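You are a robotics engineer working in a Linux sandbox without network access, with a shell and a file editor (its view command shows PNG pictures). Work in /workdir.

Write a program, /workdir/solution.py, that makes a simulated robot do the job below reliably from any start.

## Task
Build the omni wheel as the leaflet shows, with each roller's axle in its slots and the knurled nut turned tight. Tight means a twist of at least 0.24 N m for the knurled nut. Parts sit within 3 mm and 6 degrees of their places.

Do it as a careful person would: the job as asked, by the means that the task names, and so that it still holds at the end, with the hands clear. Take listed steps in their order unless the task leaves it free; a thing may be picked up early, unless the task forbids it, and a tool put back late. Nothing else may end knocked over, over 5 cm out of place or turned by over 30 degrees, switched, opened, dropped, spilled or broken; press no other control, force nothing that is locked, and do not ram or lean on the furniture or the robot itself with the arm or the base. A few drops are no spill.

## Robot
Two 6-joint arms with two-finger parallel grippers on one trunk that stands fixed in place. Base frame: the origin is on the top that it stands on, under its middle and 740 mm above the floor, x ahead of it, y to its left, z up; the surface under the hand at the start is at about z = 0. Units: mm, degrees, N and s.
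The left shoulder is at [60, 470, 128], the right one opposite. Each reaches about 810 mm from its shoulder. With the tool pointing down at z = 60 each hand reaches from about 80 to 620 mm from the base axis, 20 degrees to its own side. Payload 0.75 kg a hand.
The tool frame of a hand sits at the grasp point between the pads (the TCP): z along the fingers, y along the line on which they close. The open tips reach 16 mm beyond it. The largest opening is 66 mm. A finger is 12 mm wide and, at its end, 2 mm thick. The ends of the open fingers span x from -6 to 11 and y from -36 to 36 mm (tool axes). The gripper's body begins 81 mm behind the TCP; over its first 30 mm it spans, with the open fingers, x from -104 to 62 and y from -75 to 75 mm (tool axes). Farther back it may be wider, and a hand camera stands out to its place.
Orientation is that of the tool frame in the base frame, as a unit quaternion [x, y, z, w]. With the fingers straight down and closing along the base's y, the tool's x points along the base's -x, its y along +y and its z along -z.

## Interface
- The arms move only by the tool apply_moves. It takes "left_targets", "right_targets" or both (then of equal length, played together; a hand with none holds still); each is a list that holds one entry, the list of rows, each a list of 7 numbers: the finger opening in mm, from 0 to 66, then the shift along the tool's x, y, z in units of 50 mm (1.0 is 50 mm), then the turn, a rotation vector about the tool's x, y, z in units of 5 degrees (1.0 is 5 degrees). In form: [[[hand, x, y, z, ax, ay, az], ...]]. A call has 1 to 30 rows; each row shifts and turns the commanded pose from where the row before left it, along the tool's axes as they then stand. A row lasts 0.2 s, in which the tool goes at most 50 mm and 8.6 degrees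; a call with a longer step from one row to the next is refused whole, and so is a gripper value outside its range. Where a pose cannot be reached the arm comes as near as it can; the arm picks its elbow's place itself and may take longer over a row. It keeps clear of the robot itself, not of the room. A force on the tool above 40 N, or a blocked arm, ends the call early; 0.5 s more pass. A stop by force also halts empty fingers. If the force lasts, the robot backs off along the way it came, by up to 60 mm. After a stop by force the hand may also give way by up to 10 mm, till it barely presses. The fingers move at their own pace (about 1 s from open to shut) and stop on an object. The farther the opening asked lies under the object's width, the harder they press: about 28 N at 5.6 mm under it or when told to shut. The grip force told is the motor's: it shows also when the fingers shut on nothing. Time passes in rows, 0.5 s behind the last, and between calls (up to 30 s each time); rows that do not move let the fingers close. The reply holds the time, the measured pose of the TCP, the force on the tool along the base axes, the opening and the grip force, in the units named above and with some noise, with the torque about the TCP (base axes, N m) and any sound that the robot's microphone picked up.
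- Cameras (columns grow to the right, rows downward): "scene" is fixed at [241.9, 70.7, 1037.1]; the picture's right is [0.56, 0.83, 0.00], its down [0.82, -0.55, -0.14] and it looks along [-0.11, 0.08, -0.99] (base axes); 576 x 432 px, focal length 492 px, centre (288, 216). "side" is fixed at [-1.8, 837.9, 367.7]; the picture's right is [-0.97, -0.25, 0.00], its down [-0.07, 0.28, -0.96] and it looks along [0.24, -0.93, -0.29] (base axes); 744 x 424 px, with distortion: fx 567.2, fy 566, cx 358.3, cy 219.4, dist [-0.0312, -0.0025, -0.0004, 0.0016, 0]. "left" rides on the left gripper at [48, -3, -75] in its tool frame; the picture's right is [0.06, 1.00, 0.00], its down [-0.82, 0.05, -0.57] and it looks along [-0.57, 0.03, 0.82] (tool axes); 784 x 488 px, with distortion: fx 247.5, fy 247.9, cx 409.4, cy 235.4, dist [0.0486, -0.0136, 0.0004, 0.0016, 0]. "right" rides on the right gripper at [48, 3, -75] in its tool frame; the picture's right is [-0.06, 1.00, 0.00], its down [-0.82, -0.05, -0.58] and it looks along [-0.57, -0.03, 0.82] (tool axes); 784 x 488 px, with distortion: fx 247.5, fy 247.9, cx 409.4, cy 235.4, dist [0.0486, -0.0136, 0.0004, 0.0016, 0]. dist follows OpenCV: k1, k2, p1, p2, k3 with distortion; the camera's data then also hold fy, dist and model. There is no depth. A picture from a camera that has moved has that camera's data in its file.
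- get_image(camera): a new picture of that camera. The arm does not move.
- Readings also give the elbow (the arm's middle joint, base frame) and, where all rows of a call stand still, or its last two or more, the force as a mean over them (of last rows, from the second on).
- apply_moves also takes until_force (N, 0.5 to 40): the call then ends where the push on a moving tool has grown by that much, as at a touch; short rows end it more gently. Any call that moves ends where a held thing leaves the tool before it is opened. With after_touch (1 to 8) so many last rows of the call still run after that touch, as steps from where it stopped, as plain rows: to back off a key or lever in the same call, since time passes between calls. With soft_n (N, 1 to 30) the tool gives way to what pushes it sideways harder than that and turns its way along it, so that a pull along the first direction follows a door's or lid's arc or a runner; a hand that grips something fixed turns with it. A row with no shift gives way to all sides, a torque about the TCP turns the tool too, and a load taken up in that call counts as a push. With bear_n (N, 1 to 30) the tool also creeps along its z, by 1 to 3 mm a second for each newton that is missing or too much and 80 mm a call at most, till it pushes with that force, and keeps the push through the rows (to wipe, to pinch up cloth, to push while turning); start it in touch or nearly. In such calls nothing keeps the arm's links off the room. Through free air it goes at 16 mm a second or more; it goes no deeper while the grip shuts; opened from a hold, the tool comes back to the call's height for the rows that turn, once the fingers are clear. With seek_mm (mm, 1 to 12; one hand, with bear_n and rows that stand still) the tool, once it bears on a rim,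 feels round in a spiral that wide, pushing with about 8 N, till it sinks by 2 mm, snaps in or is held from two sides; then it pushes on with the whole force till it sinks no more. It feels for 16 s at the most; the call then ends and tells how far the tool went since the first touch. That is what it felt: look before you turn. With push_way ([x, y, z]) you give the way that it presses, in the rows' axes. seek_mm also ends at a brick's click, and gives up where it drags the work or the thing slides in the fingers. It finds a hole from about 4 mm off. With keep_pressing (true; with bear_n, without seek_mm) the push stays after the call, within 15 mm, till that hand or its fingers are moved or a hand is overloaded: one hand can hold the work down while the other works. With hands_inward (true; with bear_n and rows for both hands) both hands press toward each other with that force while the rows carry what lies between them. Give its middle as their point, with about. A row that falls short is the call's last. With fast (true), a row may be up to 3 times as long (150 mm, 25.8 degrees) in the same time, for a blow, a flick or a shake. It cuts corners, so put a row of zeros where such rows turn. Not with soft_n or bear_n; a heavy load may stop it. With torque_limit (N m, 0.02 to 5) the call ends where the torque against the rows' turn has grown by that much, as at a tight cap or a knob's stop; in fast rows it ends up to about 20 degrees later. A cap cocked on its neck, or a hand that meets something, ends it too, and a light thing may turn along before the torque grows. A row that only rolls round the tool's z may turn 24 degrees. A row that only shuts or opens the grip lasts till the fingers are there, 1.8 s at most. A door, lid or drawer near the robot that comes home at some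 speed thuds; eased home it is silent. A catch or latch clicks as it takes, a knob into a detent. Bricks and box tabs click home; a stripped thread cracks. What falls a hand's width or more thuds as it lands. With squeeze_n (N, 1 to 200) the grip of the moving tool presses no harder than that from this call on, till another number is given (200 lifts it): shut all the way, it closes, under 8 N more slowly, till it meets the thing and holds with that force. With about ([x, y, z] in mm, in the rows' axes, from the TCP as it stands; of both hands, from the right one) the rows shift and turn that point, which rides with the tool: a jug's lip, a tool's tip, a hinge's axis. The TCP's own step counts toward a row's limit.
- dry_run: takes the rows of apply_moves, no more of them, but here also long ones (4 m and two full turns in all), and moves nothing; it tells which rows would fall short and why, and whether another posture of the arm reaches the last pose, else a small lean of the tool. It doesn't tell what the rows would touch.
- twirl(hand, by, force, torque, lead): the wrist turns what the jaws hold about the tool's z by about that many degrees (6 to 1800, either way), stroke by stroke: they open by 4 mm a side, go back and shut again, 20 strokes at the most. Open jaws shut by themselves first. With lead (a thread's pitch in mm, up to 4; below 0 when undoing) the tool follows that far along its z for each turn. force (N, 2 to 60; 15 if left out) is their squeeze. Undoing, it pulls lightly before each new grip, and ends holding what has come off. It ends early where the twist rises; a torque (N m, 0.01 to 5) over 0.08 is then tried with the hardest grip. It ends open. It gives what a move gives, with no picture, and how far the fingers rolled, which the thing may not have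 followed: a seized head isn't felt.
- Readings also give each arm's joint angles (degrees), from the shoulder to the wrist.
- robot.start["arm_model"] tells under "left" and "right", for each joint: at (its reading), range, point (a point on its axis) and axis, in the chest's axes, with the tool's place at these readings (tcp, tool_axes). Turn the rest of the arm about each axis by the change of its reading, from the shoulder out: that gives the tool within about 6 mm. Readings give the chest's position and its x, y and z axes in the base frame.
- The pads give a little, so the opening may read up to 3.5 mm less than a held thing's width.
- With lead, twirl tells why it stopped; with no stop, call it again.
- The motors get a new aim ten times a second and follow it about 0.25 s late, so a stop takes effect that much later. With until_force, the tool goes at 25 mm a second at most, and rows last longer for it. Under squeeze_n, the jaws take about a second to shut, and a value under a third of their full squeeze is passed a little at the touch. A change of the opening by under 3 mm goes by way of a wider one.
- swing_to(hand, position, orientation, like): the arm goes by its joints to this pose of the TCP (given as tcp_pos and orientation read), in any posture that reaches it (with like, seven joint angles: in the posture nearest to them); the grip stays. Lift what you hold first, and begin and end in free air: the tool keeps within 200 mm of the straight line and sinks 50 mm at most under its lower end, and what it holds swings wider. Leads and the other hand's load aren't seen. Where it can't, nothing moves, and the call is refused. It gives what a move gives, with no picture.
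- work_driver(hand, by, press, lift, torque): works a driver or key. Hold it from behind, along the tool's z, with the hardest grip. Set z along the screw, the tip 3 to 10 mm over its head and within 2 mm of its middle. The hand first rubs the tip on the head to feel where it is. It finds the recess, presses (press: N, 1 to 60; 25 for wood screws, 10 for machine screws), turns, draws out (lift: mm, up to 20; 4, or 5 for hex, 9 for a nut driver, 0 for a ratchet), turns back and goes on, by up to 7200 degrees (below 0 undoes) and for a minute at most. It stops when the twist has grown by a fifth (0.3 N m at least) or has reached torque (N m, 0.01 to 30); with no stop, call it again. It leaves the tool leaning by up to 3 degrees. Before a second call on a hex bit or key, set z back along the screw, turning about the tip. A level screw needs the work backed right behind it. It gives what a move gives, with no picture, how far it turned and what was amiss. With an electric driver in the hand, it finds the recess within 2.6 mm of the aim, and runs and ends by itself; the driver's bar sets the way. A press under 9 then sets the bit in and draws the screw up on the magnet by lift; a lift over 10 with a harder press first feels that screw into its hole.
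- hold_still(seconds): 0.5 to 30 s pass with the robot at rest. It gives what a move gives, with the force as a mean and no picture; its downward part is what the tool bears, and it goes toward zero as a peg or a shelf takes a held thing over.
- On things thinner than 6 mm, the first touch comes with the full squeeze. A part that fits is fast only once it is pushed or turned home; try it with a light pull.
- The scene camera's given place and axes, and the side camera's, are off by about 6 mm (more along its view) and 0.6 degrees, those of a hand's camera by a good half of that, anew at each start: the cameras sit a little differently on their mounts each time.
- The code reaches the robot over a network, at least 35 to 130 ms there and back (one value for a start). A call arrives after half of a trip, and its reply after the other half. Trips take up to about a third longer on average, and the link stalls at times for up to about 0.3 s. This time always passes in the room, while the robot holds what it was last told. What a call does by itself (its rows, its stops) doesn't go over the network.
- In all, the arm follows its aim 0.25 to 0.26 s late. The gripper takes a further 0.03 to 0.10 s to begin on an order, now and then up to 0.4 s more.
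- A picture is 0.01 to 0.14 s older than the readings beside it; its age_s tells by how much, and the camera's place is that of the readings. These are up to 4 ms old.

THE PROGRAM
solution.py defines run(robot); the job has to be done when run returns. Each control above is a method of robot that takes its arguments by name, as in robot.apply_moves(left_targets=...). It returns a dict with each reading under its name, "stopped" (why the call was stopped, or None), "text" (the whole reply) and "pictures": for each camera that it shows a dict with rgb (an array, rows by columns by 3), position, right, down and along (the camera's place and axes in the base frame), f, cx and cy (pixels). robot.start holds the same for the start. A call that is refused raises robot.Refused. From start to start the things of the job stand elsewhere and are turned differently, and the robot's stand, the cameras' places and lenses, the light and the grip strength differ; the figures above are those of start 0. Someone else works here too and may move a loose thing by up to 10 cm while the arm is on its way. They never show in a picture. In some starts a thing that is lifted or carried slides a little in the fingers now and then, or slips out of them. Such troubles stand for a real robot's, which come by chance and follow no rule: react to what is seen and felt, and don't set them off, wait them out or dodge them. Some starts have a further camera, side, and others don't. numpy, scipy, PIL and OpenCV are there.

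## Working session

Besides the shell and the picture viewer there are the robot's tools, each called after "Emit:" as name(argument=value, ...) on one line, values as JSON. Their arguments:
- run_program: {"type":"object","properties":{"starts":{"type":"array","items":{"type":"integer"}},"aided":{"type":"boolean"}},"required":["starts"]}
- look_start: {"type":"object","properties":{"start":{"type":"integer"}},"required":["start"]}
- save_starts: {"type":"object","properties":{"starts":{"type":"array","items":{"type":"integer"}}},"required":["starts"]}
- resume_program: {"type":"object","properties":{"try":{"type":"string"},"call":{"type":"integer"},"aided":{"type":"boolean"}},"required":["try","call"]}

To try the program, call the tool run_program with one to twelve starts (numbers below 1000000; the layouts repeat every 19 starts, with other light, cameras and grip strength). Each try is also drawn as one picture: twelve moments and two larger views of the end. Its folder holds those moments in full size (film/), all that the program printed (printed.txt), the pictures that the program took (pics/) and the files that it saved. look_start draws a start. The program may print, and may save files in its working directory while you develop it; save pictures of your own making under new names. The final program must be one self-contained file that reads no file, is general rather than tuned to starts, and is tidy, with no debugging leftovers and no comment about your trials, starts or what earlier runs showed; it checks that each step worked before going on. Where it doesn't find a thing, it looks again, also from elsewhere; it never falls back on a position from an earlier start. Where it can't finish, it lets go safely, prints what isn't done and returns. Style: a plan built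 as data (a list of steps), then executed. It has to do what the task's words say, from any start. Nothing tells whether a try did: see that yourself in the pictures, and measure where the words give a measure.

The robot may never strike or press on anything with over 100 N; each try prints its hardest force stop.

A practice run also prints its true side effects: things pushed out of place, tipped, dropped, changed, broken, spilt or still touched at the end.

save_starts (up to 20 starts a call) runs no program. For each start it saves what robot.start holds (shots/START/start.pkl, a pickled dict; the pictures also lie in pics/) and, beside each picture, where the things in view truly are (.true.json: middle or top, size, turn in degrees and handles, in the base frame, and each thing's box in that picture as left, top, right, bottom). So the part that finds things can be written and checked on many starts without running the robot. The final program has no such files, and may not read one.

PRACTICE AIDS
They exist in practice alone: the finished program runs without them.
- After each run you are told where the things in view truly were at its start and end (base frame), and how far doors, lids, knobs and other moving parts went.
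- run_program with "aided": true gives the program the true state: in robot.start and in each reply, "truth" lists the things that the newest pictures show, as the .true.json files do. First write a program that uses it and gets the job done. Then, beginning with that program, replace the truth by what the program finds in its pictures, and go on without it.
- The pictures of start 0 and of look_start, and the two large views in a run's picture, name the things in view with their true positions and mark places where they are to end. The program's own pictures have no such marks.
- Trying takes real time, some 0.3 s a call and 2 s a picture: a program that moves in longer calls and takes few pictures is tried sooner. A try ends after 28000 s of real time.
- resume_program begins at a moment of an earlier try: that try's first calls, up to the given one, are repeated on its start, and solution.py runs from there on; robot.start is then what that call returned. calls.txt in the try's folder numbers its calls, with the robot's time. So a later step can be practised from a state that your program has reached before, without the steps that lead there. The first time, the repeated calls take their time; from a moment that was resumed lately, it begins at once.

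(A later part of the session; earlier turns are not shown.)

```bash
cd /workdir && cat src/a_geometry.py src/e_arm.py src/d_room.py
```

```text
"""Builds the omni wheel of the leaflet: lower hub, six rollers, upper hub, knurled nut.

The arms' readings are some millimetres and degrees off, so every part is placed by sight:
shape models are fitted to the hand cameras' pictures, which gives each part's pose relative
to the fingers.  Lengths are in mm, angles in degrees, poses are 4 x 4 matrices.
"""
import itertools
import math
from collections import Counter, namedtuple
from contextlib import contextmanager, suppress

import cv2
import numpy as np
from scipy.optimize import least_squares
from scipy.spatial.transform import Rotation

# ---------------------------------------------------------------------------- poses

UP = np.array([0.0, 0.0, 1.0])
DOWN = np.diag([-1.0, 1.0, -1.0])


def rx(deg):
    c, s = math.cos(math.radians(deg)), math.sin(math.radians(deg))
    return np.array([[1, 0, 0], [0, c, -s], [0, s, c]])


def ry(deg):
    c, s = math.cos(math.radians(deg)), math.sin(math.radians(deg))
    return np.array([[c, 0, s], [0, 1, 0], [-s, 0, c]])


def rz(deg):
    c, s = math.cos(math.radians(deg)), math.sin(math.radians(deg))
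    return np.array([[c, -s, 0], [s, c, 0], [0, 0, 1]])


def pose(turn=None, place=(0, 0, 0)):
    T = np.eye(4)
    if turn is not None:
        T[:3, :3] = turn
    T[:3, 3] = place
    return T


def shift(x=0.0, y=0.0, z=0.0):
    return pose(None, (x, y, z))


def inv(T):
    return pose(T[:3, :3].T, -T[:3, :3].T @ T[:3, 3])


def carry(T, points):
    return np.asarray(points) @ T[:3, :3].T + T[:3, 3]


def from_six(v):
    """Pose from a shift and a rotation vector."""
    return pose(Rotation.from_rotvec(v[3:6], degrees=True).as_matrix(), v[:3])


def to_six(T):
    return np.r_[T[:3, 3], Rotation.from_matrix(T[:3, :3]).as_rotvec(degrees=True)]


def norm(v):
    return float(np.linalg.norm(v))


def wrap(deg, period=360.0):
    return (deg + period / 2) % period - period / 2


def heading(T):
    return math.degrees(math.atan2(T[1, 0], T[0, 0]))


def tilt(T):
    return math.degrees(math.acos(min(1.0, abs(T[2, 2]))))


def flat(T, z=0.0):
    """The pose laid level at height z."""
    return pose(rz(heading(T)), (T[0, 3], T[1, 3], z))


def at_height(eye, point, z):
    """Where the line of sight to a point passes this height."""
    return eye + (point - eye) * (z - eye[2]) / (point[2] - eye[2])


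def apart(A, B):
    """Distance between two poses as seen from above."""
    return norm(A[:2, 3] - B[:2, 3])


def turn_between(A, B):
    return norm(to_six(inv(A) @ B)[3:])


def ramp(values, low, high):
    return np.clip((values - low) / (high - low), 0, 1).astype(np.float32)


# ---------------------------------------------------------------------------- kinematics

SIGN = {"left": -1.0, "right": 1.0}
UPPER_ARM, ELBOW_CRANK = math.hypot(60, 300), math.degrees(math.atan2(60, 300))
FOREARM, HAND, FOOT = 300.0, 199.8, 112.0
JOINT_LOW = np.array([-165.0, -33.0, 40.0, -70.0, 14.0, -160.0])
JOINT_HIGH = np.array([165.0, 66.0, 171.0, 70.0, 120.0, 160.0])


def shoulder(side):
    return np.array([60.0, -470.0 * SIGN[side], 128.0])


def forward(side, q):
    """Tool pose for six joint angles."""
    s = SIGN[side]
    swing = rz(s * q[0])
    elbow = shoulder(side) + swing @ ry(q[1] + ELBOW_CRANK)[:, 2] * UPPER_ARM
    fore = swing @ ry(q[1] + q[2])
    turn = fore @ rz(s * q[3]) @ ry(q[4]) @ rz(s * q[5])
    return pose(turn, elbow + fore[:, 2] * FOREARM + turn[:, 2] * HAND)


def inverse(side, T):
    """Joint angles (elbow up) for a tool pose; beyond reach the arm comes out stretched."""
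    s = SIGN[side]
    w = T[:3, 3] - T[:3, 2] * HAND - shoulder(side)
    swing = math.degrees(math.atan2(w[1], w[0]))
    c = float(np.clip((w @ w - UPPER_ARM ** 2 - FOREARM ** 2) / (2 * UPPER_ARM * FOREARM), -1, 1))
    bend = math.acos(c)
    lean = math.atan2(math.hypot(w[0], w[1]), w[2]) - math.atan2(FOREARM * math.sin(bend), UPPER_ARM + FOREARM * c)
    lift, elbow = math.degrees(lean) - ELBOW_CRANK, math.degrees(bend) + ELBOW_CRANK
    M = (rz(swing) @ ry(lift + elbow)).T @ T[:3, :3]
    wrist = np.degrees([s * math.atan2(M[1, 2], M[0, 2]), math.acos(np.clip(M[2, 2], -1, 1)),
                        s * math.atan2(M[2, 1], -M[2, 0])])
    return np.r_[s * swing, lift, elbow, wrist]


def elbow_room(q):
    """How far the upper arm, which leans back when the hand is drawn in, stays within the robot's footprint."""
    swing, lift = np.radians(q[:2])
    return FOOT - (20 - 300 * math.sin(lift)) * math.sin(swing) - 48 * abs(math.cos(swing))


def leeway(side, T):
    """How far a pose lies within the joints' working range and the elbow's room."""
    q = inverse(side, T)
    return min((q - JOINT_LOW).min(), (JOINT_HIGH - q).min(), elbow_room(q))


def reaches(side, T, spare=0.0):
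    return leeway(side, T) > spare


def to_polar(side, T):
    """A pose as swing and radius about the shoulder, height, two leans and the hand's roll."""
    x, y = T[:2, 3] - shoulder(side)[:2]
    swing = math.degrees(math.atan2(y, x))
    turn = Rotation.from_matrix((rz(swing) @ DOWN).T @ T[:3, :3]).as_euler("XYZ", degrees=True)
    return np.r_[swing, math.hypot(x, y), T[2, 3], turn]


def from_polar(side, polar):
    swing, radius, z, a, b, roll = polar
    place = shoulder(side) * [1, 1, 0] + rz(swing) @ [radius, 0, z]
    return pose(rz(swing) @ DOWN @ rx(a) @ ry(b) @ rz(roll), place)


# ---------------------------------------------------------------------------- one arm

MOUNT = {"left": from_six([48.0, -3.1, -74.7, -28.1, -26.45, 83.6]),
         "right": from_six([48.0, 2.7, -74.0, -26.85, -28.53, 90.19])}
WIDE = 66.0
FINGERTIP = (8.0, 0.0, TIP)
# Per joint: the lead of the command at which it rests, the play of its friction, its give in degrees per N m.
LEAD_MIDDLE = np.array([0.0, -1.5, 0.0, 0.0, -0.1, 0.0])
LEAD_PLAY = np.array([0.18, 1.15, 0.3, 0.2, 0.25, 0.2])
GIVE = np.array([0.0, 0.36, 0.22, 0.0, 1.3, 0.0])
RESTING = np.array([0.03, 0.06, 0.05, 0.07, 0.07, 0.15])


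class Setback(Exception):
    """A step did not go as meant."""


class Arm:
    """One arm with its hand camera.

    Poses given to it are true ones: the errors of the joints' readings (`offsets`) and of the
    camera's mount are learnt from pictures.  Friction holds each joint until its command leads
    it by some angle, so long moves add these angles and fine ones are corrected as they go.
    """

    def __init__(self, robot, side):
        self.robot, self.side = robot, side
        self.mount, self.mount_share = MOUNT[side], 0.0
        self.offsets, self.swung = np.zeros(6), 0
        self.partner = self.load = self.held = None
        self.restart(robot.start)
        self.lost = True
        self.grip = min(self.opening, WIDE)

    def read(self, reply):
        """Takes the readings; the TCP's reading refines the coarser ones of the joints."""
        self.reply = reply
        self.told = pose(Rotation.from_quat(reply[self.side + "_orientation"]).as_matrix(),
                         reply[self.side + "_tcp_pos"])
        q = np.delete(np.array(reply[self.side + "_joint angles"], float), 2)
        self.q = q + np.linalg.pinv(self.slopes(q)) @ (self.told[:3, 3] - forward(self.side, q)[:3, 3])
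        self.opening = reply[self.side + "_opening"]
        self.push = reply[self.side + "_ft_force"][2]
        self.twist = -reply[self.side + "_ft_torque"][2] * self.told[2, 2]

    def slopes(self, q):
        """How far the TCP goes for a degree of each joint."""
        place = forward(self.side, q)[:3, 3]
        return np.stack([forward(self.side, q + 0.01 * e)[:3, 3] - place for e in np.eye(6)], 1) * 100

    def restart(self, reply):
        """After a stop the robot takes the measured pose as the commanded one."""
        self.read(reply)
        self.command, self.aim, self.lost = self.told, self.q, False

    def resume(self):
        """Commands the pose the arm is in, so that the rows start from a known one again."""
        T, q = self.told, self.q
        try:
            self.read(self.robot.swing_to(hand=self.side, position=T[:3, 3].tolist(),
                                          orientation=Rotation.from_matrix(T[:3, :3]).as_quat().tolist(),
                                          like=list(self.reply[self.side + "_joint angles"])))
        except self.robot.Refused:
            pass
        self.command, self.aim, self.lost = T, q, False

    @property
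    def pose(self):
        return forward(self.side, self.q + self.offsets)

    @property
    def roll(self):
        return to_polar(self.side, self.pose)[5]

    def in_step(self):
        """Whether the arm has followed its command."""
        return not self.lost and (np.abs(self.aim - self.q - LEAD_MIDDLE) - LEAD_PLAY).max() < 1.5

    def grips(self, width):
        return width - 5.5 < self.opening < width + 2.5

    def joints(self, T):
        return inverse(self.side, T) - self.offsets

    def leaning(self, place, lean):
        """Joint angles that put the shut fingers' end at a place, with the hand leaning in the arm's own plane."""
        def angles(x):
            return np.array([x[0], x[1], x[2], 0, 180 - lean - x[1] - x[2], 0])

        return angles(least_squares(lambda x: carry(forward(self.side, angles(x) + self.offsets), FINGERTIP) - place,
                                    (55, 10, 115)).x)

    def look(self):
        data = self.robot.get_image(camera=self.side)["pictures"][self.side]
        picture = Picture(data, self.pose @ self.mount)
        picture.hide(fingers(self.opening), self.pose)
        return picture

    def rows(self, aims):
        """Rows that lead the commanded pose through these joint angles."""
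        rows = []
        for aim in aims:
            start = self.command
            whole = to_six(inv(start) @ forward(self.side, aim))
            parts = max(1, math.ceil(norm(whole[:3]) / 48), math.ceil(norm(whole[3:]) / 8.4))
            for k in range(1, parts + 1):
                T = start @ from_six(whole * k / parts)
                step = to_six(inv(self.command) @ T)
                rows.append([float(self.grip)] + (step[:3] / 50).tolist() + (step[3:] / 5).tolist())
                self.command = T
            self.aim = np.array(aim)
        return rows

    def still(self, count=1):
        return [[float(self.grip)] + [0.0] * 6 for _ in range(count)]

    def play(self, rows, **limits):
        """Sends rows and tells whether they ended at a torque limit; any other stop is a setback."""
        for i in range(0, len(rows), 30):
            self.read(self.robot.apply_moves(**{self.side + "_targets": [rows[i:i + 30]]}, **limits))
            self.lost |= "out of reach" in self.reply["text"]
            if self.reply["stopped"]:
                for arm in (self, self.partner):
                    arm.restart(self.reply)
                if limits and "torque" in self.reply["stopped"]:
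                    return True
                raise Setback(self.reply["stopped"])
        return False

    def set_grip(self, opening, width=None):
        """Moves the fingers, which may start late; tells whether they got there, or onto a thing of this width."""
        self.grip = min(opening, WIDE)
        for rows in (1, 3):
            self.play(self.still(rows))
            if self.grips(width or self.grip):
                return True
        return False

    def let_go(self, wider):
        self.set_grip(self.opening + wider)
        self.load = self.held = None

    def follow(self, path, rest=0):
        """Moves through joint angles, one to a row, leading each joint by its friction."""
        path = np.vstack([self.q, path])
        lead, aims = self.aim - self.q, []
        for i in range(1, len(path)):
            ahead = path[min(i + 2, len(path) - 1)] - path[i - 1]
            resting = np.clip(lead, LEAD_MIDDLE - LEAD_PLAY, LEAD_MIDDLE + LEAD_PLAY)
            wanted = np.where(np.abs(ahead) > RESTING, LEAD_MIDDLE + np.sign(ahead) * LEAD_PLAY, resting)
            if i == 1 and np.abs(wanted - lead).max() > 0.5:
                aims += [path[0] + lead + (wanted - lead) * part for part in (0.6, 0.9)]
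            lead = wanted
            aims.append(path[i] + lead)
        self.play(self.rows(aims) + self.still(rest))

    def line(self, target, step):
        """Joint angles along the straight way to a pose."""
        start = self.pose
        whole = to_six(inv(start) @ target)
        count = max(1, math.ceil(norm(whole[:3]) / step), math.ceil(norm(whole[3:]) / min(step, 8.0)))
        return np.array([self.joints(start @ from_six(whole * k / count)) for k in range(1, count + 1)])

    def glide(self, target, step, rest=0):
        """A straight move."""
        self.follow(self.line(target, step), rest)

    def sweep(self, q):
        """A move by the joints."""
        self.follow(np.linspace(self.q, q, max(9, math.ceil(np.abs(q - self.q).max() / 5)))[1:])

    def creep(self, path):
        """A short move through joint angles that leaves the joints' leads as they are."""
        self.play(self.rows(path + self.aim - self.q))

    def miss(self, target):
        """Where the TCP is in the target's frame."""
        return (inv(target) @ self.pose)[:3, 3]

    def steer(self, above, height, share, step):
        """Joint angles, one to a row, that lead down to the pose above(height) and by this share sideways to it.

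        Sideways they go by the swing and the wrist alone, so shoulder and elbow never turn back across their friction.
        """
        target = above(height)
        way = (target - above(height + 1))[:3, 3]
        across = np.eye(3) - np.outer(way, way)
        error = (target - self.pose)[:3, 3]
        q = self.joints(shift(*way * max(error @ way, 0)) @ self.pose)
        slopes = across @ self.slopes(q + self.offsets)[:, [0, 4]]
        q[[0, 4]] += share * np.linalg.lstsq(slopes, across @ error, rcond=None)[0]
        roll = to_six(inv(forward(self.side, q + self.offsets)) @ target)[5]
        q[5] += SIGN[self.side] * share * roll * (abs(roll) > 0.3)
        return np.linspace(self.q, q, math.ceil(norm(error) / step) + 1)[1:]

    def lower(self, above, height):
        """The coarse start of a descent, which also takes up the joints' friction."""
        path = self.steer(above, height, 1.0, 7)
        self.swung = np.sign(path[-1, 0] - self.q[0])
        self.follow(path)

    def nudge(self, above, height):
        """A fine step of a descent; returns how far the hand has stayed behind."""
        path = self.steer(above, height, 0.5, 2)
        swing = path[-1, 0] - self.q[0]
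        if abs(swing) > 0.04 and np.sign(swing) != self.swung:
            self.swung = np.sign(swing)
            path[:, 0] += 1.2 * self.swung * LEAD_PLAY[0]
        self.creep(path)
        return (self.pose - above(height))[:3, 3] @ (above(height + 1) - above(height))[:3, 3]

    def descend(self, above, heights, gate=None, within=1.7):
        """Nudges down through the poses above(height) and tells whether the hand got to the last.

        It stops where something is in its way, and at the gate's height if it is not within so much of its line.
        """
        lag = 0.0
        for height in (*heights, heights[-1], heights[-1]):
            behind = self.nudge(above, height)
            lag = max(lag + behind - 1, 0)
            if height == heights[-1] and behind < 1.2:
                break
            if lag > 14 or behind > 2 and self.push > 14 or height == gate and norm(self.miss(above(height))[:2]) > within:
                return False
        return behind < 2

    def back_off(self, slowly, then):
        """Draws the hand back along its fingers, first slowly."""
        start = self.pose
        self.glide(start @ shift(z=-slowly), 4)
        if not self.load:
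            self.grip = WIDE
        self.glide(start @ shift(z=-slowly - then), 15, rest=1)

    def press(self, force):
        """Pushes down with so many newtons through the joints' give; with none, the arm just bears itself."""
        give = -force * GIVE * np.degrees(self.slopes(self.q)[2]) / 1000
        aim = self.q + LEAD_MIDDLE + give + np.clip(5 * give, -LEAD_PLAY, LEAD_PLAY)
        self.play(self.rows(np.linspace(self.aim, aim, 4)[1:]))

    def turn(self, by, step=24.0, rest=0, **limits):
        """Rolls the hand about its fingers, clockwise as seen from behind."""
        count = max(1, math.ceil(abs(by) / step))
        self.command = self.command @ pose(rz(by))
        self.aim = self.aim + [0, 0, 0, 0, 0, SIGN[self.side] * by]
        return self.play([[float(self.grip), 0, 0, 0, 0, 0, by / count / 5]] * count + self.still(rest), **limits)

    def calibrate_mount(self):
        """Finds how the camera sits from the open fingers' ends; the picture that agrees best with them counts."""
        picture, tool, shape = self.look(), self.pose, fingers(self.opening)
        picture.hidden[:] = 0
        picture.hide(Shape("black", shape.others), tool, 12)
        others = [tool @ pose(None, self.mount[:3, :3] @ (x, y, z)) for z in np.arange(-12, 12.1, 3)
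                  for x in np.arange(-9, 9.1, 1) for y in np.arange(-9, 9.1, 1)]
        guess = best_guess(picture, shape, tool, others)
        fit = fit_shape(picture, shape, guess, (4, 4, 5, 0.3, 0.3, 0.3), (6, 4, 3, 2), tool)
        if fit.good(90, self.mount_share):
            self.mount, self.mount_share = inv(fit.pose) @ picture.camera, fit.share


def calibrate_joints(arms, views):
    """Finds the joints' offsets from views (arm, readings, pose in the tool's frame) of one hub lying still.

    Returns the hub's pose; raises a setback where the views do not agree.
    """
    arm, q, seen = views[0]
    first = flat(forward(arm.side, q + arm.offsets) @ seen)

    def split(x):
        return dict(zip(arms, x[:12].reshape(2, 6))), first @ from_six([x[12], x[13], 0, 0, 0, x[14]])

    def misses(x):
        offsets, hub = split(x)
        rows = np.array([to_six(inv(hub) @ like(forward(arm.side, q + offsets[arm]) @ seen, hub))
                         for arm, q, seen in views])
        return np.r_[(rows / (0.3, 0.3, 0.25, 0.6, 0.6, 0.15)).ravel(), x[:12] / np.tile((1, 0.7, 0.8, 3, 2, 3.5), 2)]

    solved = least_squares(misses, np.r_[arms[0].offsets, arms[1].offsets, 0, 0, 0])
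    if np.abs(solved.fun).max() > 6:
        raise Setback("the views of the lower hub do not agree")
    offsets, hub = split(solved.x)
    for arm in arms:
        arm.offsets = offsets[arm]
    return hub


def like(hub, other):
    """A hub's pose, turned by whole sixths to lie nearest the other."""
    return max((hub @ pose(rz(60 * k)) for k in range(6)), key=lambda T: T[:3, 0] @ other[:3, 0])


# ---------------------------------------------------------------------------- keeping clear

def balls(points, radius):
    """Obstacles are heaps of balls: rows of x, y, z and radius."""
    return np.c_[np.reshape(points, (-1, 3)), np.full(np.size(points) // 3, radius)]


def rod(start, end, radius):
    return balls(np.linspace(start, end, math.ceil(1.5 * norm(np.subtract(end, start)) / radius) + 1), radius)


def drum(middle, radius, top, ball):
    xy = circle(radius - ball, math.ceil(6 * radius / ball)) + middle
    return balls([ring(xy, z) for z in np.arange(top - ball, -ball, -1.3 * ball)], ball)


def slab(corners, top, ball):
    cell = ball / 2
    half = int(np.abs(corners).max() / cell) + 3
    inside = cv2.erode(filled(corners, half, cell), disc(5))[::2, ::2] > 0
    return balls(floor_grid((0, 0), (half + 0.5) * cell, top - ball, cell)[::2, ::2][inside], ball)


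def placed(heap, T):
    return np.c_[carry(T, heap[:, :3]), heap[:, 3]]


def arm_base(side):
    x, y, _ = shoulder(side)
    return np.vstack([drum((x, y), 108, 11, 6), drum((x, y), 76, 86, 14), drum((x, y), 54, 184, 16),
                      placed(slab(oblong(66, 60), 56, 16), shift(x - 132, y))])


ROBOT_BALLS = np.vstack([drum((0, 0), 56, 54, 10), drum((0, 0), 51, 70, 10), drum((0, 0), 39, 108, 12),
                         rod((0, 0, 105), (-96, 0, 400), 24), arm_base("left"), arm_base("right")])
# Walls may stand right beside the robot's feet.
WALL_BALLS = balls([(0, side * (shoulder("left")[1] + FOOT + 1e5), 0) for side in (1, -1)], 1e5)
LEAFLET_BALLS = placed(balls([(u, v, -8) for u in np.linspace(-204, 204, 18) for v in np.linspace(5, 292, 13)], 20), SHEET)
HOLDER_BALLS = np.vstack([slab(PLATE, PLATE_TOP, 4)] + [
    heap for y in (-51, -12.5, 12.5, 51)
    for heap in (rod((-49, y, 14), (49, y, 14), 3.2), balls([(x, y, 18) for x in (-49, -38, -5.5, 5.5, 38, 49)], 3.6))])

# A finger by sections along the tool's z (lowest x, highest x, thickness), and the boxes of the hand's body.
FINGER = {-68: (-36, 26, 44), -36: (-36, 22, 44), -20: (-15, 15.2, 17.3), TIP: (-2, 8, 1.7)}
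HAND_BOXES = [((-34, 27), (0, 80), (-100, -66)), ((20, 63), (0, 16), (-88, -62)),
              ((-112, -25), (0, 26), (-138, -86)), ((-37, 37), (0, 37), (-245, -100))]
FAR, DRAWN_IN = 30.0, 290.0


def clearance(T, opening, obstacles, load=None):
    """Least gap, up to FAR, between obstacles and the hand at the pose T, with the kind of part that it holds."""
    x, y, z = carry(inv(T), obstacles[:, :3]).T
    near = (z - obstacles[:, 3] < 45 + FAR) & (np.hypot(x, y) - obstacles[:, 3] < 115 + FAR)
    x, y, z, radius = x[near], np.abs(y[near]), z[near], obstacles[near, 3]

    def beyond(values, span):
        return np.maximum(np.maximum(span[0] - values, values - span[1]), 0) ** 2

    low, high, thick = (np.interp(z, list(FINGER), column) for column in zip(*FINGER.values()))
    boxes = HAND_BOXES + [((low, high), (opening / 2, opening / 2 + thick), (min(FINGER), TIP))]
    squares = [beyond(x, box[0]) + beyond(y, box[1]) + beyond(z, box[2]) for box in boxes]
    if load:
        squares.append(beyond(np.hypot(x, y), (0, load.bulk[0])) + beyond(z, (0, load.bulk[1])))
    return float(np.min(np.sqrt(np.min(squares, 0)) - radius, initial=FAR))


def lowest_tip(T, opening):
    return carry(T, [(x, y * (opening / 2 + 1.7), TIP) for x in (-2, 8) for y in (-1, 1)])[:, 2].min()


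def drawn_in(swing):
    """The least radius at which the elbow stays within the robot's footprint."""
    return min(210 + 2 * abs(swing), DRAWN_IN)


def leg(side, start, end):
    """Poses, one to a row, between two polar poses; it starts and ends gently."""
    change = np.abs(end - start)
    way = math.hypot(math.radians(change[0]) * max(start[1], end[1]), norm(change[1:3]))
    turn = math.hypot(abs(end[0] - start[0] - end[5] + start[5]), norm(change[3:5]))
    count = math.ceil(max(way / 42, turn / 7.8, change[0] / 8))
    steps = np.r_[0.4, np.ones(count), 0.6, 0.25]
    return [from_polar(side, start + (end - start) * part) for part in np.cumsum(steps) / steps.sum()]


def route(side, start, goal, gap):
    """Legs from start to goal that keep clear: directly, or else higher up and nearer the shoulder."""
    a, b = to_polar(side, start), to_polar(side, goal)
    wanted = min(14.0, gap(start) - 1.5, gap(goal) - 1.5)
    nearest, spare = max(drawn_in(a[0]), drawn_in(b[0])), min(-6.0, leeway(side, start) - 2)

    def via(polar, radius, z):
        return np.r_[polar[0], np.clip(polar[1], nearest, radius), z, 0, 0, polar[5]]

    ways = [[a, b]] + [[a, via(a, radius, z), via(b, radius, z), b] for z in (max(a[2], b[2]), max(a[2], b[2], 210))
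                       for radius in (440, 360, DRAWN_IN)]
    best = (-np.inf, None)
    for way in ways:
        legs = [leg(side, p, q) for p, q in zip(way, way[1:]) if np.abs(q - p).max() > 0.5]
        least = min((gap(T) if reaches(side, T, spare) else -FAR for poses in legs for T in poses), default=FAR)
        if least >= wanted:
            return legs
        best = max(best, (least, legs), key=lambda entry: entry[0])
    if best[0] < min(wanted, 0) - 2:
        raise Setback("there is no clear way for the %s hand" % side)
    return best[1]


# ---------------------------------------------------------------------------- the parts and how they can be held

Hold = namedtuple("Hold", "cost tool opening width")
LEANS = {0: 0, 15: 4, -15: 4, 30: 5, -30: 5}
ANY_TURN = dict.fromkeys(range(0, 360, 15), 0)
PLAIN = 3.0
HOVER, STEEPEST = 68.0, 41.0


class Kind:
    """A kind of part.

    rest: height of its origin on the table; bulk: its radius and depth in the hand; floor: how low over its
    underside the fingertips may come; play: how it may move in the fingers, along and about its own axes.
    """

    def __init__(self, name, shape, heap, rest=0.0, bulk=None, floor=0.0, play=None, holds=()):
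        self.name, self.shape, self.balls, self.rest, self.bulk = name, shape, heap, rest, bulk
        self.floor, self.play, self.holds = floor, play, sorted(holds, key=lambda hold: hold.cost)


class Part:
    """A thing on the table and where it was last seen."""

    def __init__(self, kind, T):
        self.kind, self.pose = kind, T


def holds(middle, width, turns, openings, depths, places, leans=LEANS, roll=0):
    """Tool poses in a part's frame; each choice is a table of values and what they cost.

    A hold that costs less than PLAIN is one from which the part can be built in directly.
    """
    return [Hold(turns[turn] + leans[lean] + openings[opening] + depths[depth] + places[place],
                 pose(rz(turn) @ DOWN @ ry(lean) @ rz(roll), (0, 0, middle)) @ shift(*place, depth - TIP), opening, width)
            for turn, lean, opening, depth, place in itertools.product(turns, leans, openings, depths, places)]


ROLLER_BALLS = np.vstack([balls([(x, 0, 0) for x in (-4, 0, 4)], 11.5), rod((-20, 0, 0), (20, 0, 0), 2.2),
                          placed(balls([ring(circle(7.2, 12), z) for z in (-12, -8, 8, 12)], 3.2), ALONG_X)])
A_ROLLER = Kind("roller", ROLLER, ROLLER_BALLS, ROLLER_RADIUS, (25, 21), 2, (3, 0.5, 3, 0.01, 5, 2),
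                holds(0, 23, {0: 0, 180: 0, 15: 2, -15: 2, 165: 2, 195: 2}, {37: 0, 31: 0.6, 27: 1.6}, {8: 0, 4: 1.2},
                      {(-3, 0): 0, (-3, 1): 0.4, (-3, -1): 0.4, (-7.5, 0): 3, (1.5, 0): 3})
                + holds(0, 44, {90: 4, 270: 4}, {56: 0, 50: 1}, {6.5: 0, 4: 1}, {(-3, 0): 0})
                + holds(0, 35.7, dict.fromkeys((57, 123, 237, 303), 4), {46: 0, 42: 1}, {6.5: 0, 4: 1}, {(-3, 0): 0}))
A_LOWER_HUB = Kind("lower hub", with_rollers(LOWER_HUB, range(6)),
                   np.vstack([slab(star(GAP), 15, 3), balls((0, 0, 10), 14), rod((0, 0, 24), (0, 0, 40), 6.5)]),
                   0.0, (64, 42), 24, (3, 3, 2, 3, 3, 6), holds(36, 12, ANY_TURN, {32: 0}, {10: 0}, {(-2.5, 0): 0}))
AN_UPPER_HUB = Kind("upper hub", UPPER_HUB, np.vstack([slab(star(GAP), 8.5, 3), slab(circle(BOSS_RADIUS), 19.5, 5)]),
                    0.0, (64, 27), 9.5, (3, 3, 2, 3, 3, 3),
                    holds(14, 44, ANY_TURN, {60: 0}, {3.5: 0, 1.5: 2}, {(-2.5, 0): 0}))
A_NUT = Kind("nut", NUT, drum((0, 0), NUT_RADIUS, NUT_HEIGHT, 6), 0.0, (18, 20), 2, (3, 3, 2, 0.3, 0.3, 0.01),
             holds(7.5, 34, ANY_TURN, {50: 0, 42: 1}, {4.5: 0, 2: 2}, {(-0.5, 0): 0},
                   {**LEANS, **dict.fromkeys((50, -50, 70, -70, 90, -90), 6)})
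             + holds(7.5, NUT_HEIGHT, ANY_TURN, {32: 0, 24: 1}, {-2: 0, -7: 1}, {(-3, 0): 0}, {90: 7, -90: 7}, 90))
A_HOLDER = Kind("holder", HOLDER, HOLDER_BALLS)


def lying(kind, T, eye, holder):
    """A part's pose as seen from the eye, with its distance corrected by what it lies on."""
    z = T[2, 3]
    if kind is A_ROLLER and holder is not None and (np.abs((inv(holder) @ T)[:2, 3]) < PLATE.max(0)).all():
        turn, rest = T[:3, :3], max(z + 1.5, ROLLER_RADIUS + PLATE_TOP)
    elif z < kind.rest or z < kind.rest + 3.5 and tilt(T) < 6:
        turn, rest = rz(heading(T)), kind.rest
    else:
        return T
    return pose(turn, at_height(eye, T[:3, 3], rest))
```

```bash
cd /workdir && cat src/f_bench.py
```

```text
# ---------------------------------------------------------------------------- the bench

PARKED = (0.0, 210.0, 250.0, 0.0, 0.0, 0.0)
# Radius and roll of the hand; rolled round, its camera looks back at the arm's foot.
SEARCH_VIEWS = [(DRAWN_IN, 0), (420, 0), (DRAWN_IN, 150)]


class Bench:
    """What lies where on the table, and how the arms get about, pick up and put down in it."""

    def __init__(self, robot):
        self.robot = robot
        self.arms = left, right = Arm(robot, "left"), Arm(robot, "right")
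        left.partner, right.partner = right, left
        self.leaflet, self.bin, self.scene_error = None, [], np.zeros(3)
        self.parts, self.empty_places, self.failed_holds = [], [], []
        self.seated, self.covered, self.nut_height = set(), False, None
        self.inspected, self.wariness = False, 1.0

    # ------------------------------------------------------------------------ what is where

    def known(self, kind):
        return [part for part in self.parts if part.kind is kind]

    def forget(self, parts):
        self.empty_places += [part.pose for part in parts]
        self.parts = [part for part in self.parts if part not in parts]

    @property
    def hub(self):
        """The lower hub's pose."""
        return next((part.pose for part in self.known(A_LOWER_HUB)), None)

    @hub.setter
    def hub(self, T):
        part = Part(A_LOWER_HUB, flat(T if self.hub is None else like(T, self.hub)))
        self.parts = [other for other in self.parts if other.kind is not A_LOWER_HUB] + [part]

    def fixtures(self):
        leaflet = [] if self.leaflet is None else [placed(LEAFLET_BALLS, self.leaflet)]
        return np.vstack([ROBOT_BALLS, WALL_BALLS, *leaflet, *(rod((x, y, 15), (x, y, 115), 18) for x, y in self.bin)])

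    def obstacles(self, *but):
        """All that stands on the table, but for these parts and kinds of parts."""
        parts = [part for part in self.parts if part not in but and part.kind not in but]
        if any(part.kind is A_LOWER_HUB for part in parts):
            parts += [Part(A_ROLLER, self.hub @ slot(k)) for k in self.seated]
            parts += [Part(AN_UPPER_HUB, self.hub @ shift(z=UPPER_SEAT))] if self.covered else []
            parts += [Part(A_NUT, self.hub @ shift(z=self.nut_height))] if self.nut_height else []
        return np.vstack([self.fixtures()] + [placed(part.kind.balls, part.pose) for part in parts])

    def nearest(self, T):
        return min(self.arms, key=lambda arm: to_polar(arm.side, T)[1])

    # ------------------------------------------------------------------------ looking

    def notice(self, picture, middle, reach):
        """Brings the parts within reach of middle up to date; returns those that the picture shows."""
        if self.leaflet is not None:
            picture.hide(LEAFLET, self.leaflet, 2)
        where = picture, middle, reach
        hub = None if self.covered else find_hub(picture, A_LOWER_HUB.shape, middle, reach)
        if not hub and len(self.seated) == 6 and not self.inspected:
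            hub = find_hub(picture, WHEEL, middle, reach, UPPER_SEAT)
        if hub:
            moved = self.inspected and apart(hub.pose, self.hub) > 10
            self.hub = hub.pose
            if moved:
                raise Setback("the lower hub is not where it was")
        holder = find_holder(*where)
        fits = [(A_HOLDER, holder)]
        if not self.covered:
            fits.append((AN_UPPER_HUB, find_hub(picture, UPPER_HUB, middle, reach)
                         or find_hub(picture, UPPER_HUB, middle, reach, UPPER_SEAT)))
            fits += [(A_ROLLER, fit) for fit in find_rollers(*where) if self.may_be_loose_roller(picture, fit)]
        if not self.nut_height:
            fits.append((A_NUT, find_nut(*where)))
        holder = next((found.pose for found in (holder, *self.known(A_HOLDER)) if found), None)
        seen = [Part(kind, lying(kind, fit.pose, picture.camera[:3, 3], holder)) for kind, fit in fits if fit]

        def outdated(part):
            if part.kind is not A_ROLLER:
                return any(new.kind is part.kind for new in seen)
            in_view = picture.at(carry(part.pose, floor_grid((0, 0), 20, 0, 10)), "light")[0].all()
            return (in_view and norm(part.pose[:2, 3] - middle) < reach
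                    or any(new.kind is A_ROLLER and apart(new.pose, part.pose) < 18 for new in seen))

        self.parts = seen + [part for part in self.parts if not outdated(part)]
        return seen + (self.known(A_LOWER_HUB) if hub else [])

    def may_be_loose_roller(self, picture, fit):
        """Sorts out the rollers in their slots, and dark patches on the robot or beyond the arms' reach."""
        place, fixtures = fit.pose[:3, 3], self.fixtures()
        distance = norm(place - picture.camera[:3, 3])
        if distance > 250 and (fit.share < 0.5 + 0.22 * self.wariness
                               or light_round(picture, fit.pose) < (0.75 if distance > 600 else 0.5) * self.wariness
                               or any(apart(fit.pose, T) < 20 for T in self.empty_places)):
            return False
        if self.hub is not None and any(apart(fit.pose, self.hub @ slot(k)) < 16 for k in self.seated):
            return False
        return (place[0] > -160 and 110 < to_polar(self.nearest(fit.pose).side, fit.pose)[1] < 660
                and (np.linalg.norm(fixtures[:, :3] - place, axis=1) - fixtures[:, 3]).min() > 0)

    def overlook(self):
        """Parks both arms and takes in the whole table with the scene camera."""
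        for arm in self.arms:
            self.park(arm)
        picture = Picture(self.robot.get_image(camera="scene")["pictures"]["scene"])
        picture.camera = shift(*self.scene_error) @ picture.camera
        for arm in self.arms:
            if arm.load:
                picture.hide(arm.load.shape, arm.pose @ arm.held, 8)
        leaflet = find_leaflet(picture)
        self.leaflet = self.leaflet if leaflet is None else leaflet
        self.bin = find_bin(picture) or find_bin(self.arms[0].look())
        return self.notice(picture, TABLE_MIDDLE, TABLE_REACH)

    def search(self, kind):
        """Looks for a part: with the scene camera, then with the hands' cameras from all over the table."""
        seen = self.overlook()
        for (radius, roll), arm, swing in itertools.product(SEARCH_VIEWS, self.arms, (15, 50, 80, 110)):
            if any(part.kind is kind for part in seen) and (self.leaflet is not None or radius > DRAWN_IN):
                return
            T = from_polar(arm.side, (SIGN[arm.side] * swing, radius, 230, 0, 0, roll))
            if reaches(arm.side, T) and clearance(T, WIDE, self.obstacles()) >= 25:
                self.travel(arm, T)
                picture = arm.look()
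                if self.leaflet is None:
                    self.leaflet = find_leaflet(picture)
                seen += self.notice(picture, carry(T, (-50, 0, 0))[:2], 190)
        if not any(part.kind is kind for part in seen):
            self.empty_places, self.wariness = [], 0.6 * self.wariness
            raise Setback("no %s is to be seen" % kind.name)

    def viewpoint(self, arm, T, roll, height, ahead=0.0, aside=0.0, room=15.0):
        """A pose from which the hand's camera looks at T: as asked, else nearer the shoulder or higher."""
        swing, radius = to_polar(arm.side, T)[:2]
        obstacles = self.obstacles()
        for lift, pull in sorted(itertools.product((0, 35, 70), range(0, 260, 20)), key=sum):
            view = from_polar(arm.side, (swing, radius - pull, height + lift, 0, 0, roll)) @ shift(ahead, aside)
            if reaches(arm.side, view, 3) and clearance(view, WIDE, obstacles, arm.load) >= room:
                return view
        raise Setback("the %s hand cannot get a view" % arm.side)

    def see_load(self, arm, picture):
        """Finds where the part sits in the fingers, as it may have slid, and hides it from further fits."""
        best, before = Fit(None), arm.pose @ arm.held
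        turns = [ry(0), ry(12), ry(-12), rz(12), rz(-12)]
        for (x, z), turn in itertools.product(((0, 0), (0, 4), (4, 2), (-4, 2)), turns):
            guess = arm.pose @ pose(turn, (x, 0, z)) @ arm.held
            fit = fit_shape(picture, arm.load.shape, guess, arm.load.play, (8, 5, 3, 2), before)
            best = fit if fit.count > 1.15 * best.count else best
            if best.good(30, 0.85):
                break
        if not best.good(25, 0.55):
            raise Setback("the %s is not to be seen in the fingers" % arm.load.name)
        arm.held = inv(arm.pose) @ best.pose
        picture.hide(arm.load.shape, best.pose, 2)

    # ------------------------------------------------------------------------ moving

    def move(self, arm, goal):
        """Takes the hand to a pose by a clear way."""
        obstacles = self.obstacles()
        for _ in range(3):
            if not arm.in_step():
                arm.resume()
            legs = route(arm.side, arm.pose, goal, lambda T: clearance(T, arm.grip, obstacles, arm.load))
            arm.follow([arm.joints(T) for poses in legs for T in poses] or [arm.q], rest=1)
            if arm.in_step():
                return
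        raise Setback("the %s arm does not follow" % arm.side)

    def travel(self, arm, goal):
        """Moves one hand once the other is out of the way."""
        self.park(arm.partner)
        self.move(arm, goal)

    def draw_up(self, arm):
        """Draws a hand that is down among the parts back along its fingers."""
        short = (110 if arm.load else 80) - arm.pose[2, 3]
        if short > 0:
            arm.back_off(25, max(short - 25, 1))

    def is_parked(self, arm):
        return norm(arm.pose[:3, 3] - from_polar(arm.side, PARKED)[:3, 3]) < 30

    def park(self, arm):
        """As long as the leaflet's place is unknown, the hand is first drawn in."""
        if self.is_parked(arm):
            return
        if self.leaflet is None:
            swing = to_polar(arm.side, arm.pose)[0]
            self.move(arm, from_polar(arm.side, (swing, drawn_in(swing), *PARKED[2:5], arm.roll)))
        self.move(arm, from_polar(arm.side, PARKED))

    # ------------------------------------------------------------------------ picking up and putting down

    def best_hold(self, arm, part, obstacles, limit=np.inf):
        """The cheapest hold on a part, as a pose in the room, that the arm reaches with room for the hand."""
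        obstacles = obstacles[np.linalg.norm(obstacles[:, :2] - part.pose[:2, 3], axis=1) - obstacles[:, 3] < 300]
        best, floor = None, part.kind.shape.lowest(part.pose) + part.kind.floor
        for hold in part.kind.holds:
            if hold.cost >= limit:
                break
            tool = part.pose @ hold.tool
            hover = tool @ shift(z=-HOVER)
            if not (tilt(tool) < STEEPEST and lowest_tip(tool, hold.opening) >= floor
                    and reaches(arm.side, hover) and reaches(arm.side, tool)):
                continue
            gap = min(clearance(hover, WIDE, obstacles),
                      *(clearance(tool @ shift(z=-back), hold.opening, obstacles) for back in (0, 8, 20, 40)))
            cost = (hold.cost + 1.5 * max(0.0, 4 - gap) + abs(inverse(arm.side, tool)[5]) / 400
                    + 3 * sum(apart(tool, T) < 5 and turn_between(tool, T) < 8 for T in self.failed_holds))
            if gap > -2.5 and cost < limit:
                best, limit = hold._replace(cost=cost, tool=tool), cost
        return best

    def likely_hold(self, arm, part):
        """A hold for a part whose neighbours may only be roughly known."""
        hold = self.best_hold(arm, part, self.obstacles(part))
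        if hold:
            return hold
        hold = self.best_hold(arm, part, self.fixtures())
        return hold and hold._replace(cost=hold.cost + 20)

    @contextmanager
    def trying(self, hold):
        """A hold that ends in a setback costs more from then on."""
        self.failed_holds.append(hold.tool)
        yield
        self.failed_holds.pop()

    def hover(self, arm, hold):
        arm.grip = WIDE
        with self.trying(hold):
            self.travel(arm, hold.tool @ shift(z=-HOVER))

    def approach(self, arm, part):
        """Hovers over a part and sees it and its neighbours afresh; returns it with the hold to take."""
        hold = self.likely_hold(arm, part)
        for _ in range(3):
            if not hold:
                break
            self.hover(arm, hold)
            expected, before = part, hold.tool
            seen = self.notice(arm.look(), expected.pose[:2, 3], 120)
            part = min((new for new in seen if new.kind is expected.kind), default=None,
                       key=lambda new: apart(new.pose, expected.pose))
            if not part or apart(part.pose, expected.pose) > 30:
                self.forget([expected])
                raise Setback("the %s is not where it was" % expected.kind.name)
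            if part.pose[:3, 0] @ expected.pose[:3, 0] < 0:
                part.pose = part.pose @ pose(rz(180))
            hold = self.best_hold(arm, part, self.obstacles(part))
            if hold and apart(hold.tool, before) < 12 and turn_between(hold.tool, before) < 12:
                break
        if not hold:
            raise Setback("the %s hand has no room to grip the %s" % (arm.side, part.kind.name))
        return part, hold

    def take(self, arm, part, lift=HOVER):
        """Picks up a part and sees how it sits in the fingers."""
        part, hold = self.approach(arm, part)

        def above(height):
            return hold.tool @ shift(z=-height)

        with self.trying(hold):
            for _ in range(3):
                if norm(arm.miss(hold.tool)[:2]) > 4 or turn_between(arm.pose, hold.tool) > 1.5:
                    self.hover(arm, hold)
                arm.grip = hold.opening
                arm.lower(above, 38)
                if arm.descend(above, (31, 25, 20, 13, 6, 0), 20, (hold.opening - hold.width) / 2 - 0.5):
                    break
                if arm.miss(hold.tool)[2] > -17:
                    raise Setback("the fingers do not get down to the %s" % part.kind.name)
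                arm.back_off(25, 20)
            else:
                raise Setback("the fingers do not get round the %s" % part.kind.name)
            if not arm.set_grip(hold.width - 7.5, hold.width):
                raise Setback("the fingers did not close on the %s" % part.kind.name)
            arm.load, arm.held = part.kind, squared(inv(arm.pose) @ part.pose, part.kind)
            self.parts.remove(part)
            arm.back_off(min(lift, 25), max(lift - 25, 1))
            if not arm.grips(hold.width):
                raise Setback("the %s has slipped out" % arm.load.name)
            self.see_load(arm, arm.look())

    def put_down(self, arm, T, lift=HOVER):
        """Lays the part in the hand on the table at the pose T."""
        def above(height):
            return shift(z=height) @ setting_down(arm, T)

        self.travel(arm, above(lift))
        self.see_load_if_visible(arm)
        arm.lower(above, 16)
        arm.descend(above, (9, 4, 0))
        part = Part(arm.load, T)
        arm.let_go(12)
        self.parts.append(part)
        arm.back_off(25, HOVER - 25)
        return part

    def see_load_if_visible(self, arm):
        with suppress(Setback):
            self.see_load(arm, arm.look())

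    def lay_aside(self, arm, takers, *reserved):
        """Lays the part in the hand on a free spot where one of these arms gets a plain hold on it."""
        kind, obstacles = arm.load, np.vstack([self.obstacles(), *reserved])
        low = obstacles[obstacles[:, 2] - obstacles[:, 3] < 50]
        spots = [spot for spot in floor_grid(TABLE_MIDDLE, 320, kind.rest, 20).reshape(-1, 3) if 80 < spot[0] < 450
                 and any(norm(spot[:2] - shoulder(taker.side)[:2]) < 530 for taker in takers)]
        for spot in sorted(spots, key=lambda spot: norm(spot[:2] - arm.pose[:2, 3])):
            if (np.linalg.norm(low[:, :2] - spot[:2], axis=1) - low[:, 3]).min() < kind.bulk[0] + 25:
                continue
            for turn in sorted(range(-150, 181, 30), key=abs):
                T = pose(rz(heading(arm.pose @ arm.held) + turn), spot)
                way = [shift(z=height) @ setting_down(arm, T) for height in (0, HOVER)]
                if (all(reaches(arm.side, tool, 3) and clearance(tool, WIDE, obstacles) > 10 for tool in way)
                        and any(self.best_hold(taker, Part(kind, T), obstacles, 1.0) for taker in takers)):
                    return self.put_down(arm, T)
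        raise Setback("there is no free spot for the %s" % kind.name)

    def fetch(self, kind, fitters):
        """Gets a part of this kind into the hand of one of these arms, by way of the table if need be.

        Parts that lie in the way at the hub come first, then those that only one arm can take.
        """
        if not self.known(kind):
            self.search(kind)
        choices = []
        for part in self.known(kind):
            costs = {arm: hold.cost for arm in self.arms for hold in [self.likely_hold(arm, part)] if hold}
            plain = [arm for arm, cost in costs.items() if cost < PLAIN]
            choices += [((apart(part.pose, self.hub) > 100, not (arm in plain and arm in fitters), len(plain),
                          round(cost / PLAIN) - (arm in fitters), self.is_parked(arm), apart(part.pose, self.hub)), arm, part)
                        for arm, cost in costs.items()]
        if not choices or not fitters:
            self.forget(self.known(kind))
            raise Setback("no %s is within reach" % kind.name)
        _, arm, part = min(choices, key=lambda choice: choice[0])
        self.take(arm, part)
        if arm not in fitters:
            part = self.lay_aside(arm, fitters)
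            arm = arm.partner
            self.take(arm, part)
        return arm


def squared(held, kind):
    """How closing fingers set a part that lay so in the tool's frame: in their middle, a roller square to them."""
    if kind is A_ROLLER and abs(wrap(heading(held), 90)) < 20:
        held = pose(rz(-wrap(heading(held), 90)) @ held[:3, :3], held[:3, 3])
    return shift(y=-carry(held, kind.shape.middle)[1]) @ held


def setting_down(arm, T):
    """The tool's pose that lays its load at T; if the hand cannot lean so far, the load is set on its edge to tip over."""
    way = (T @ inv(arm.held))[:3, 2]
    excess = math.degrees(math.acos(np.clip(-way[2], -1, 1))) - STEEPEST
    if excess > 0:
        axis = np.cross(UP, way)
        T = pose(Rotation.from_rotvec(excess * axis / norm(axis), degrees=True).as_matrix() @ T[:3, :3], T[:3, 3])
        T[2, 3] -= arm.load.shape.lowest(T)
    return T @ inv(arm.held)
```

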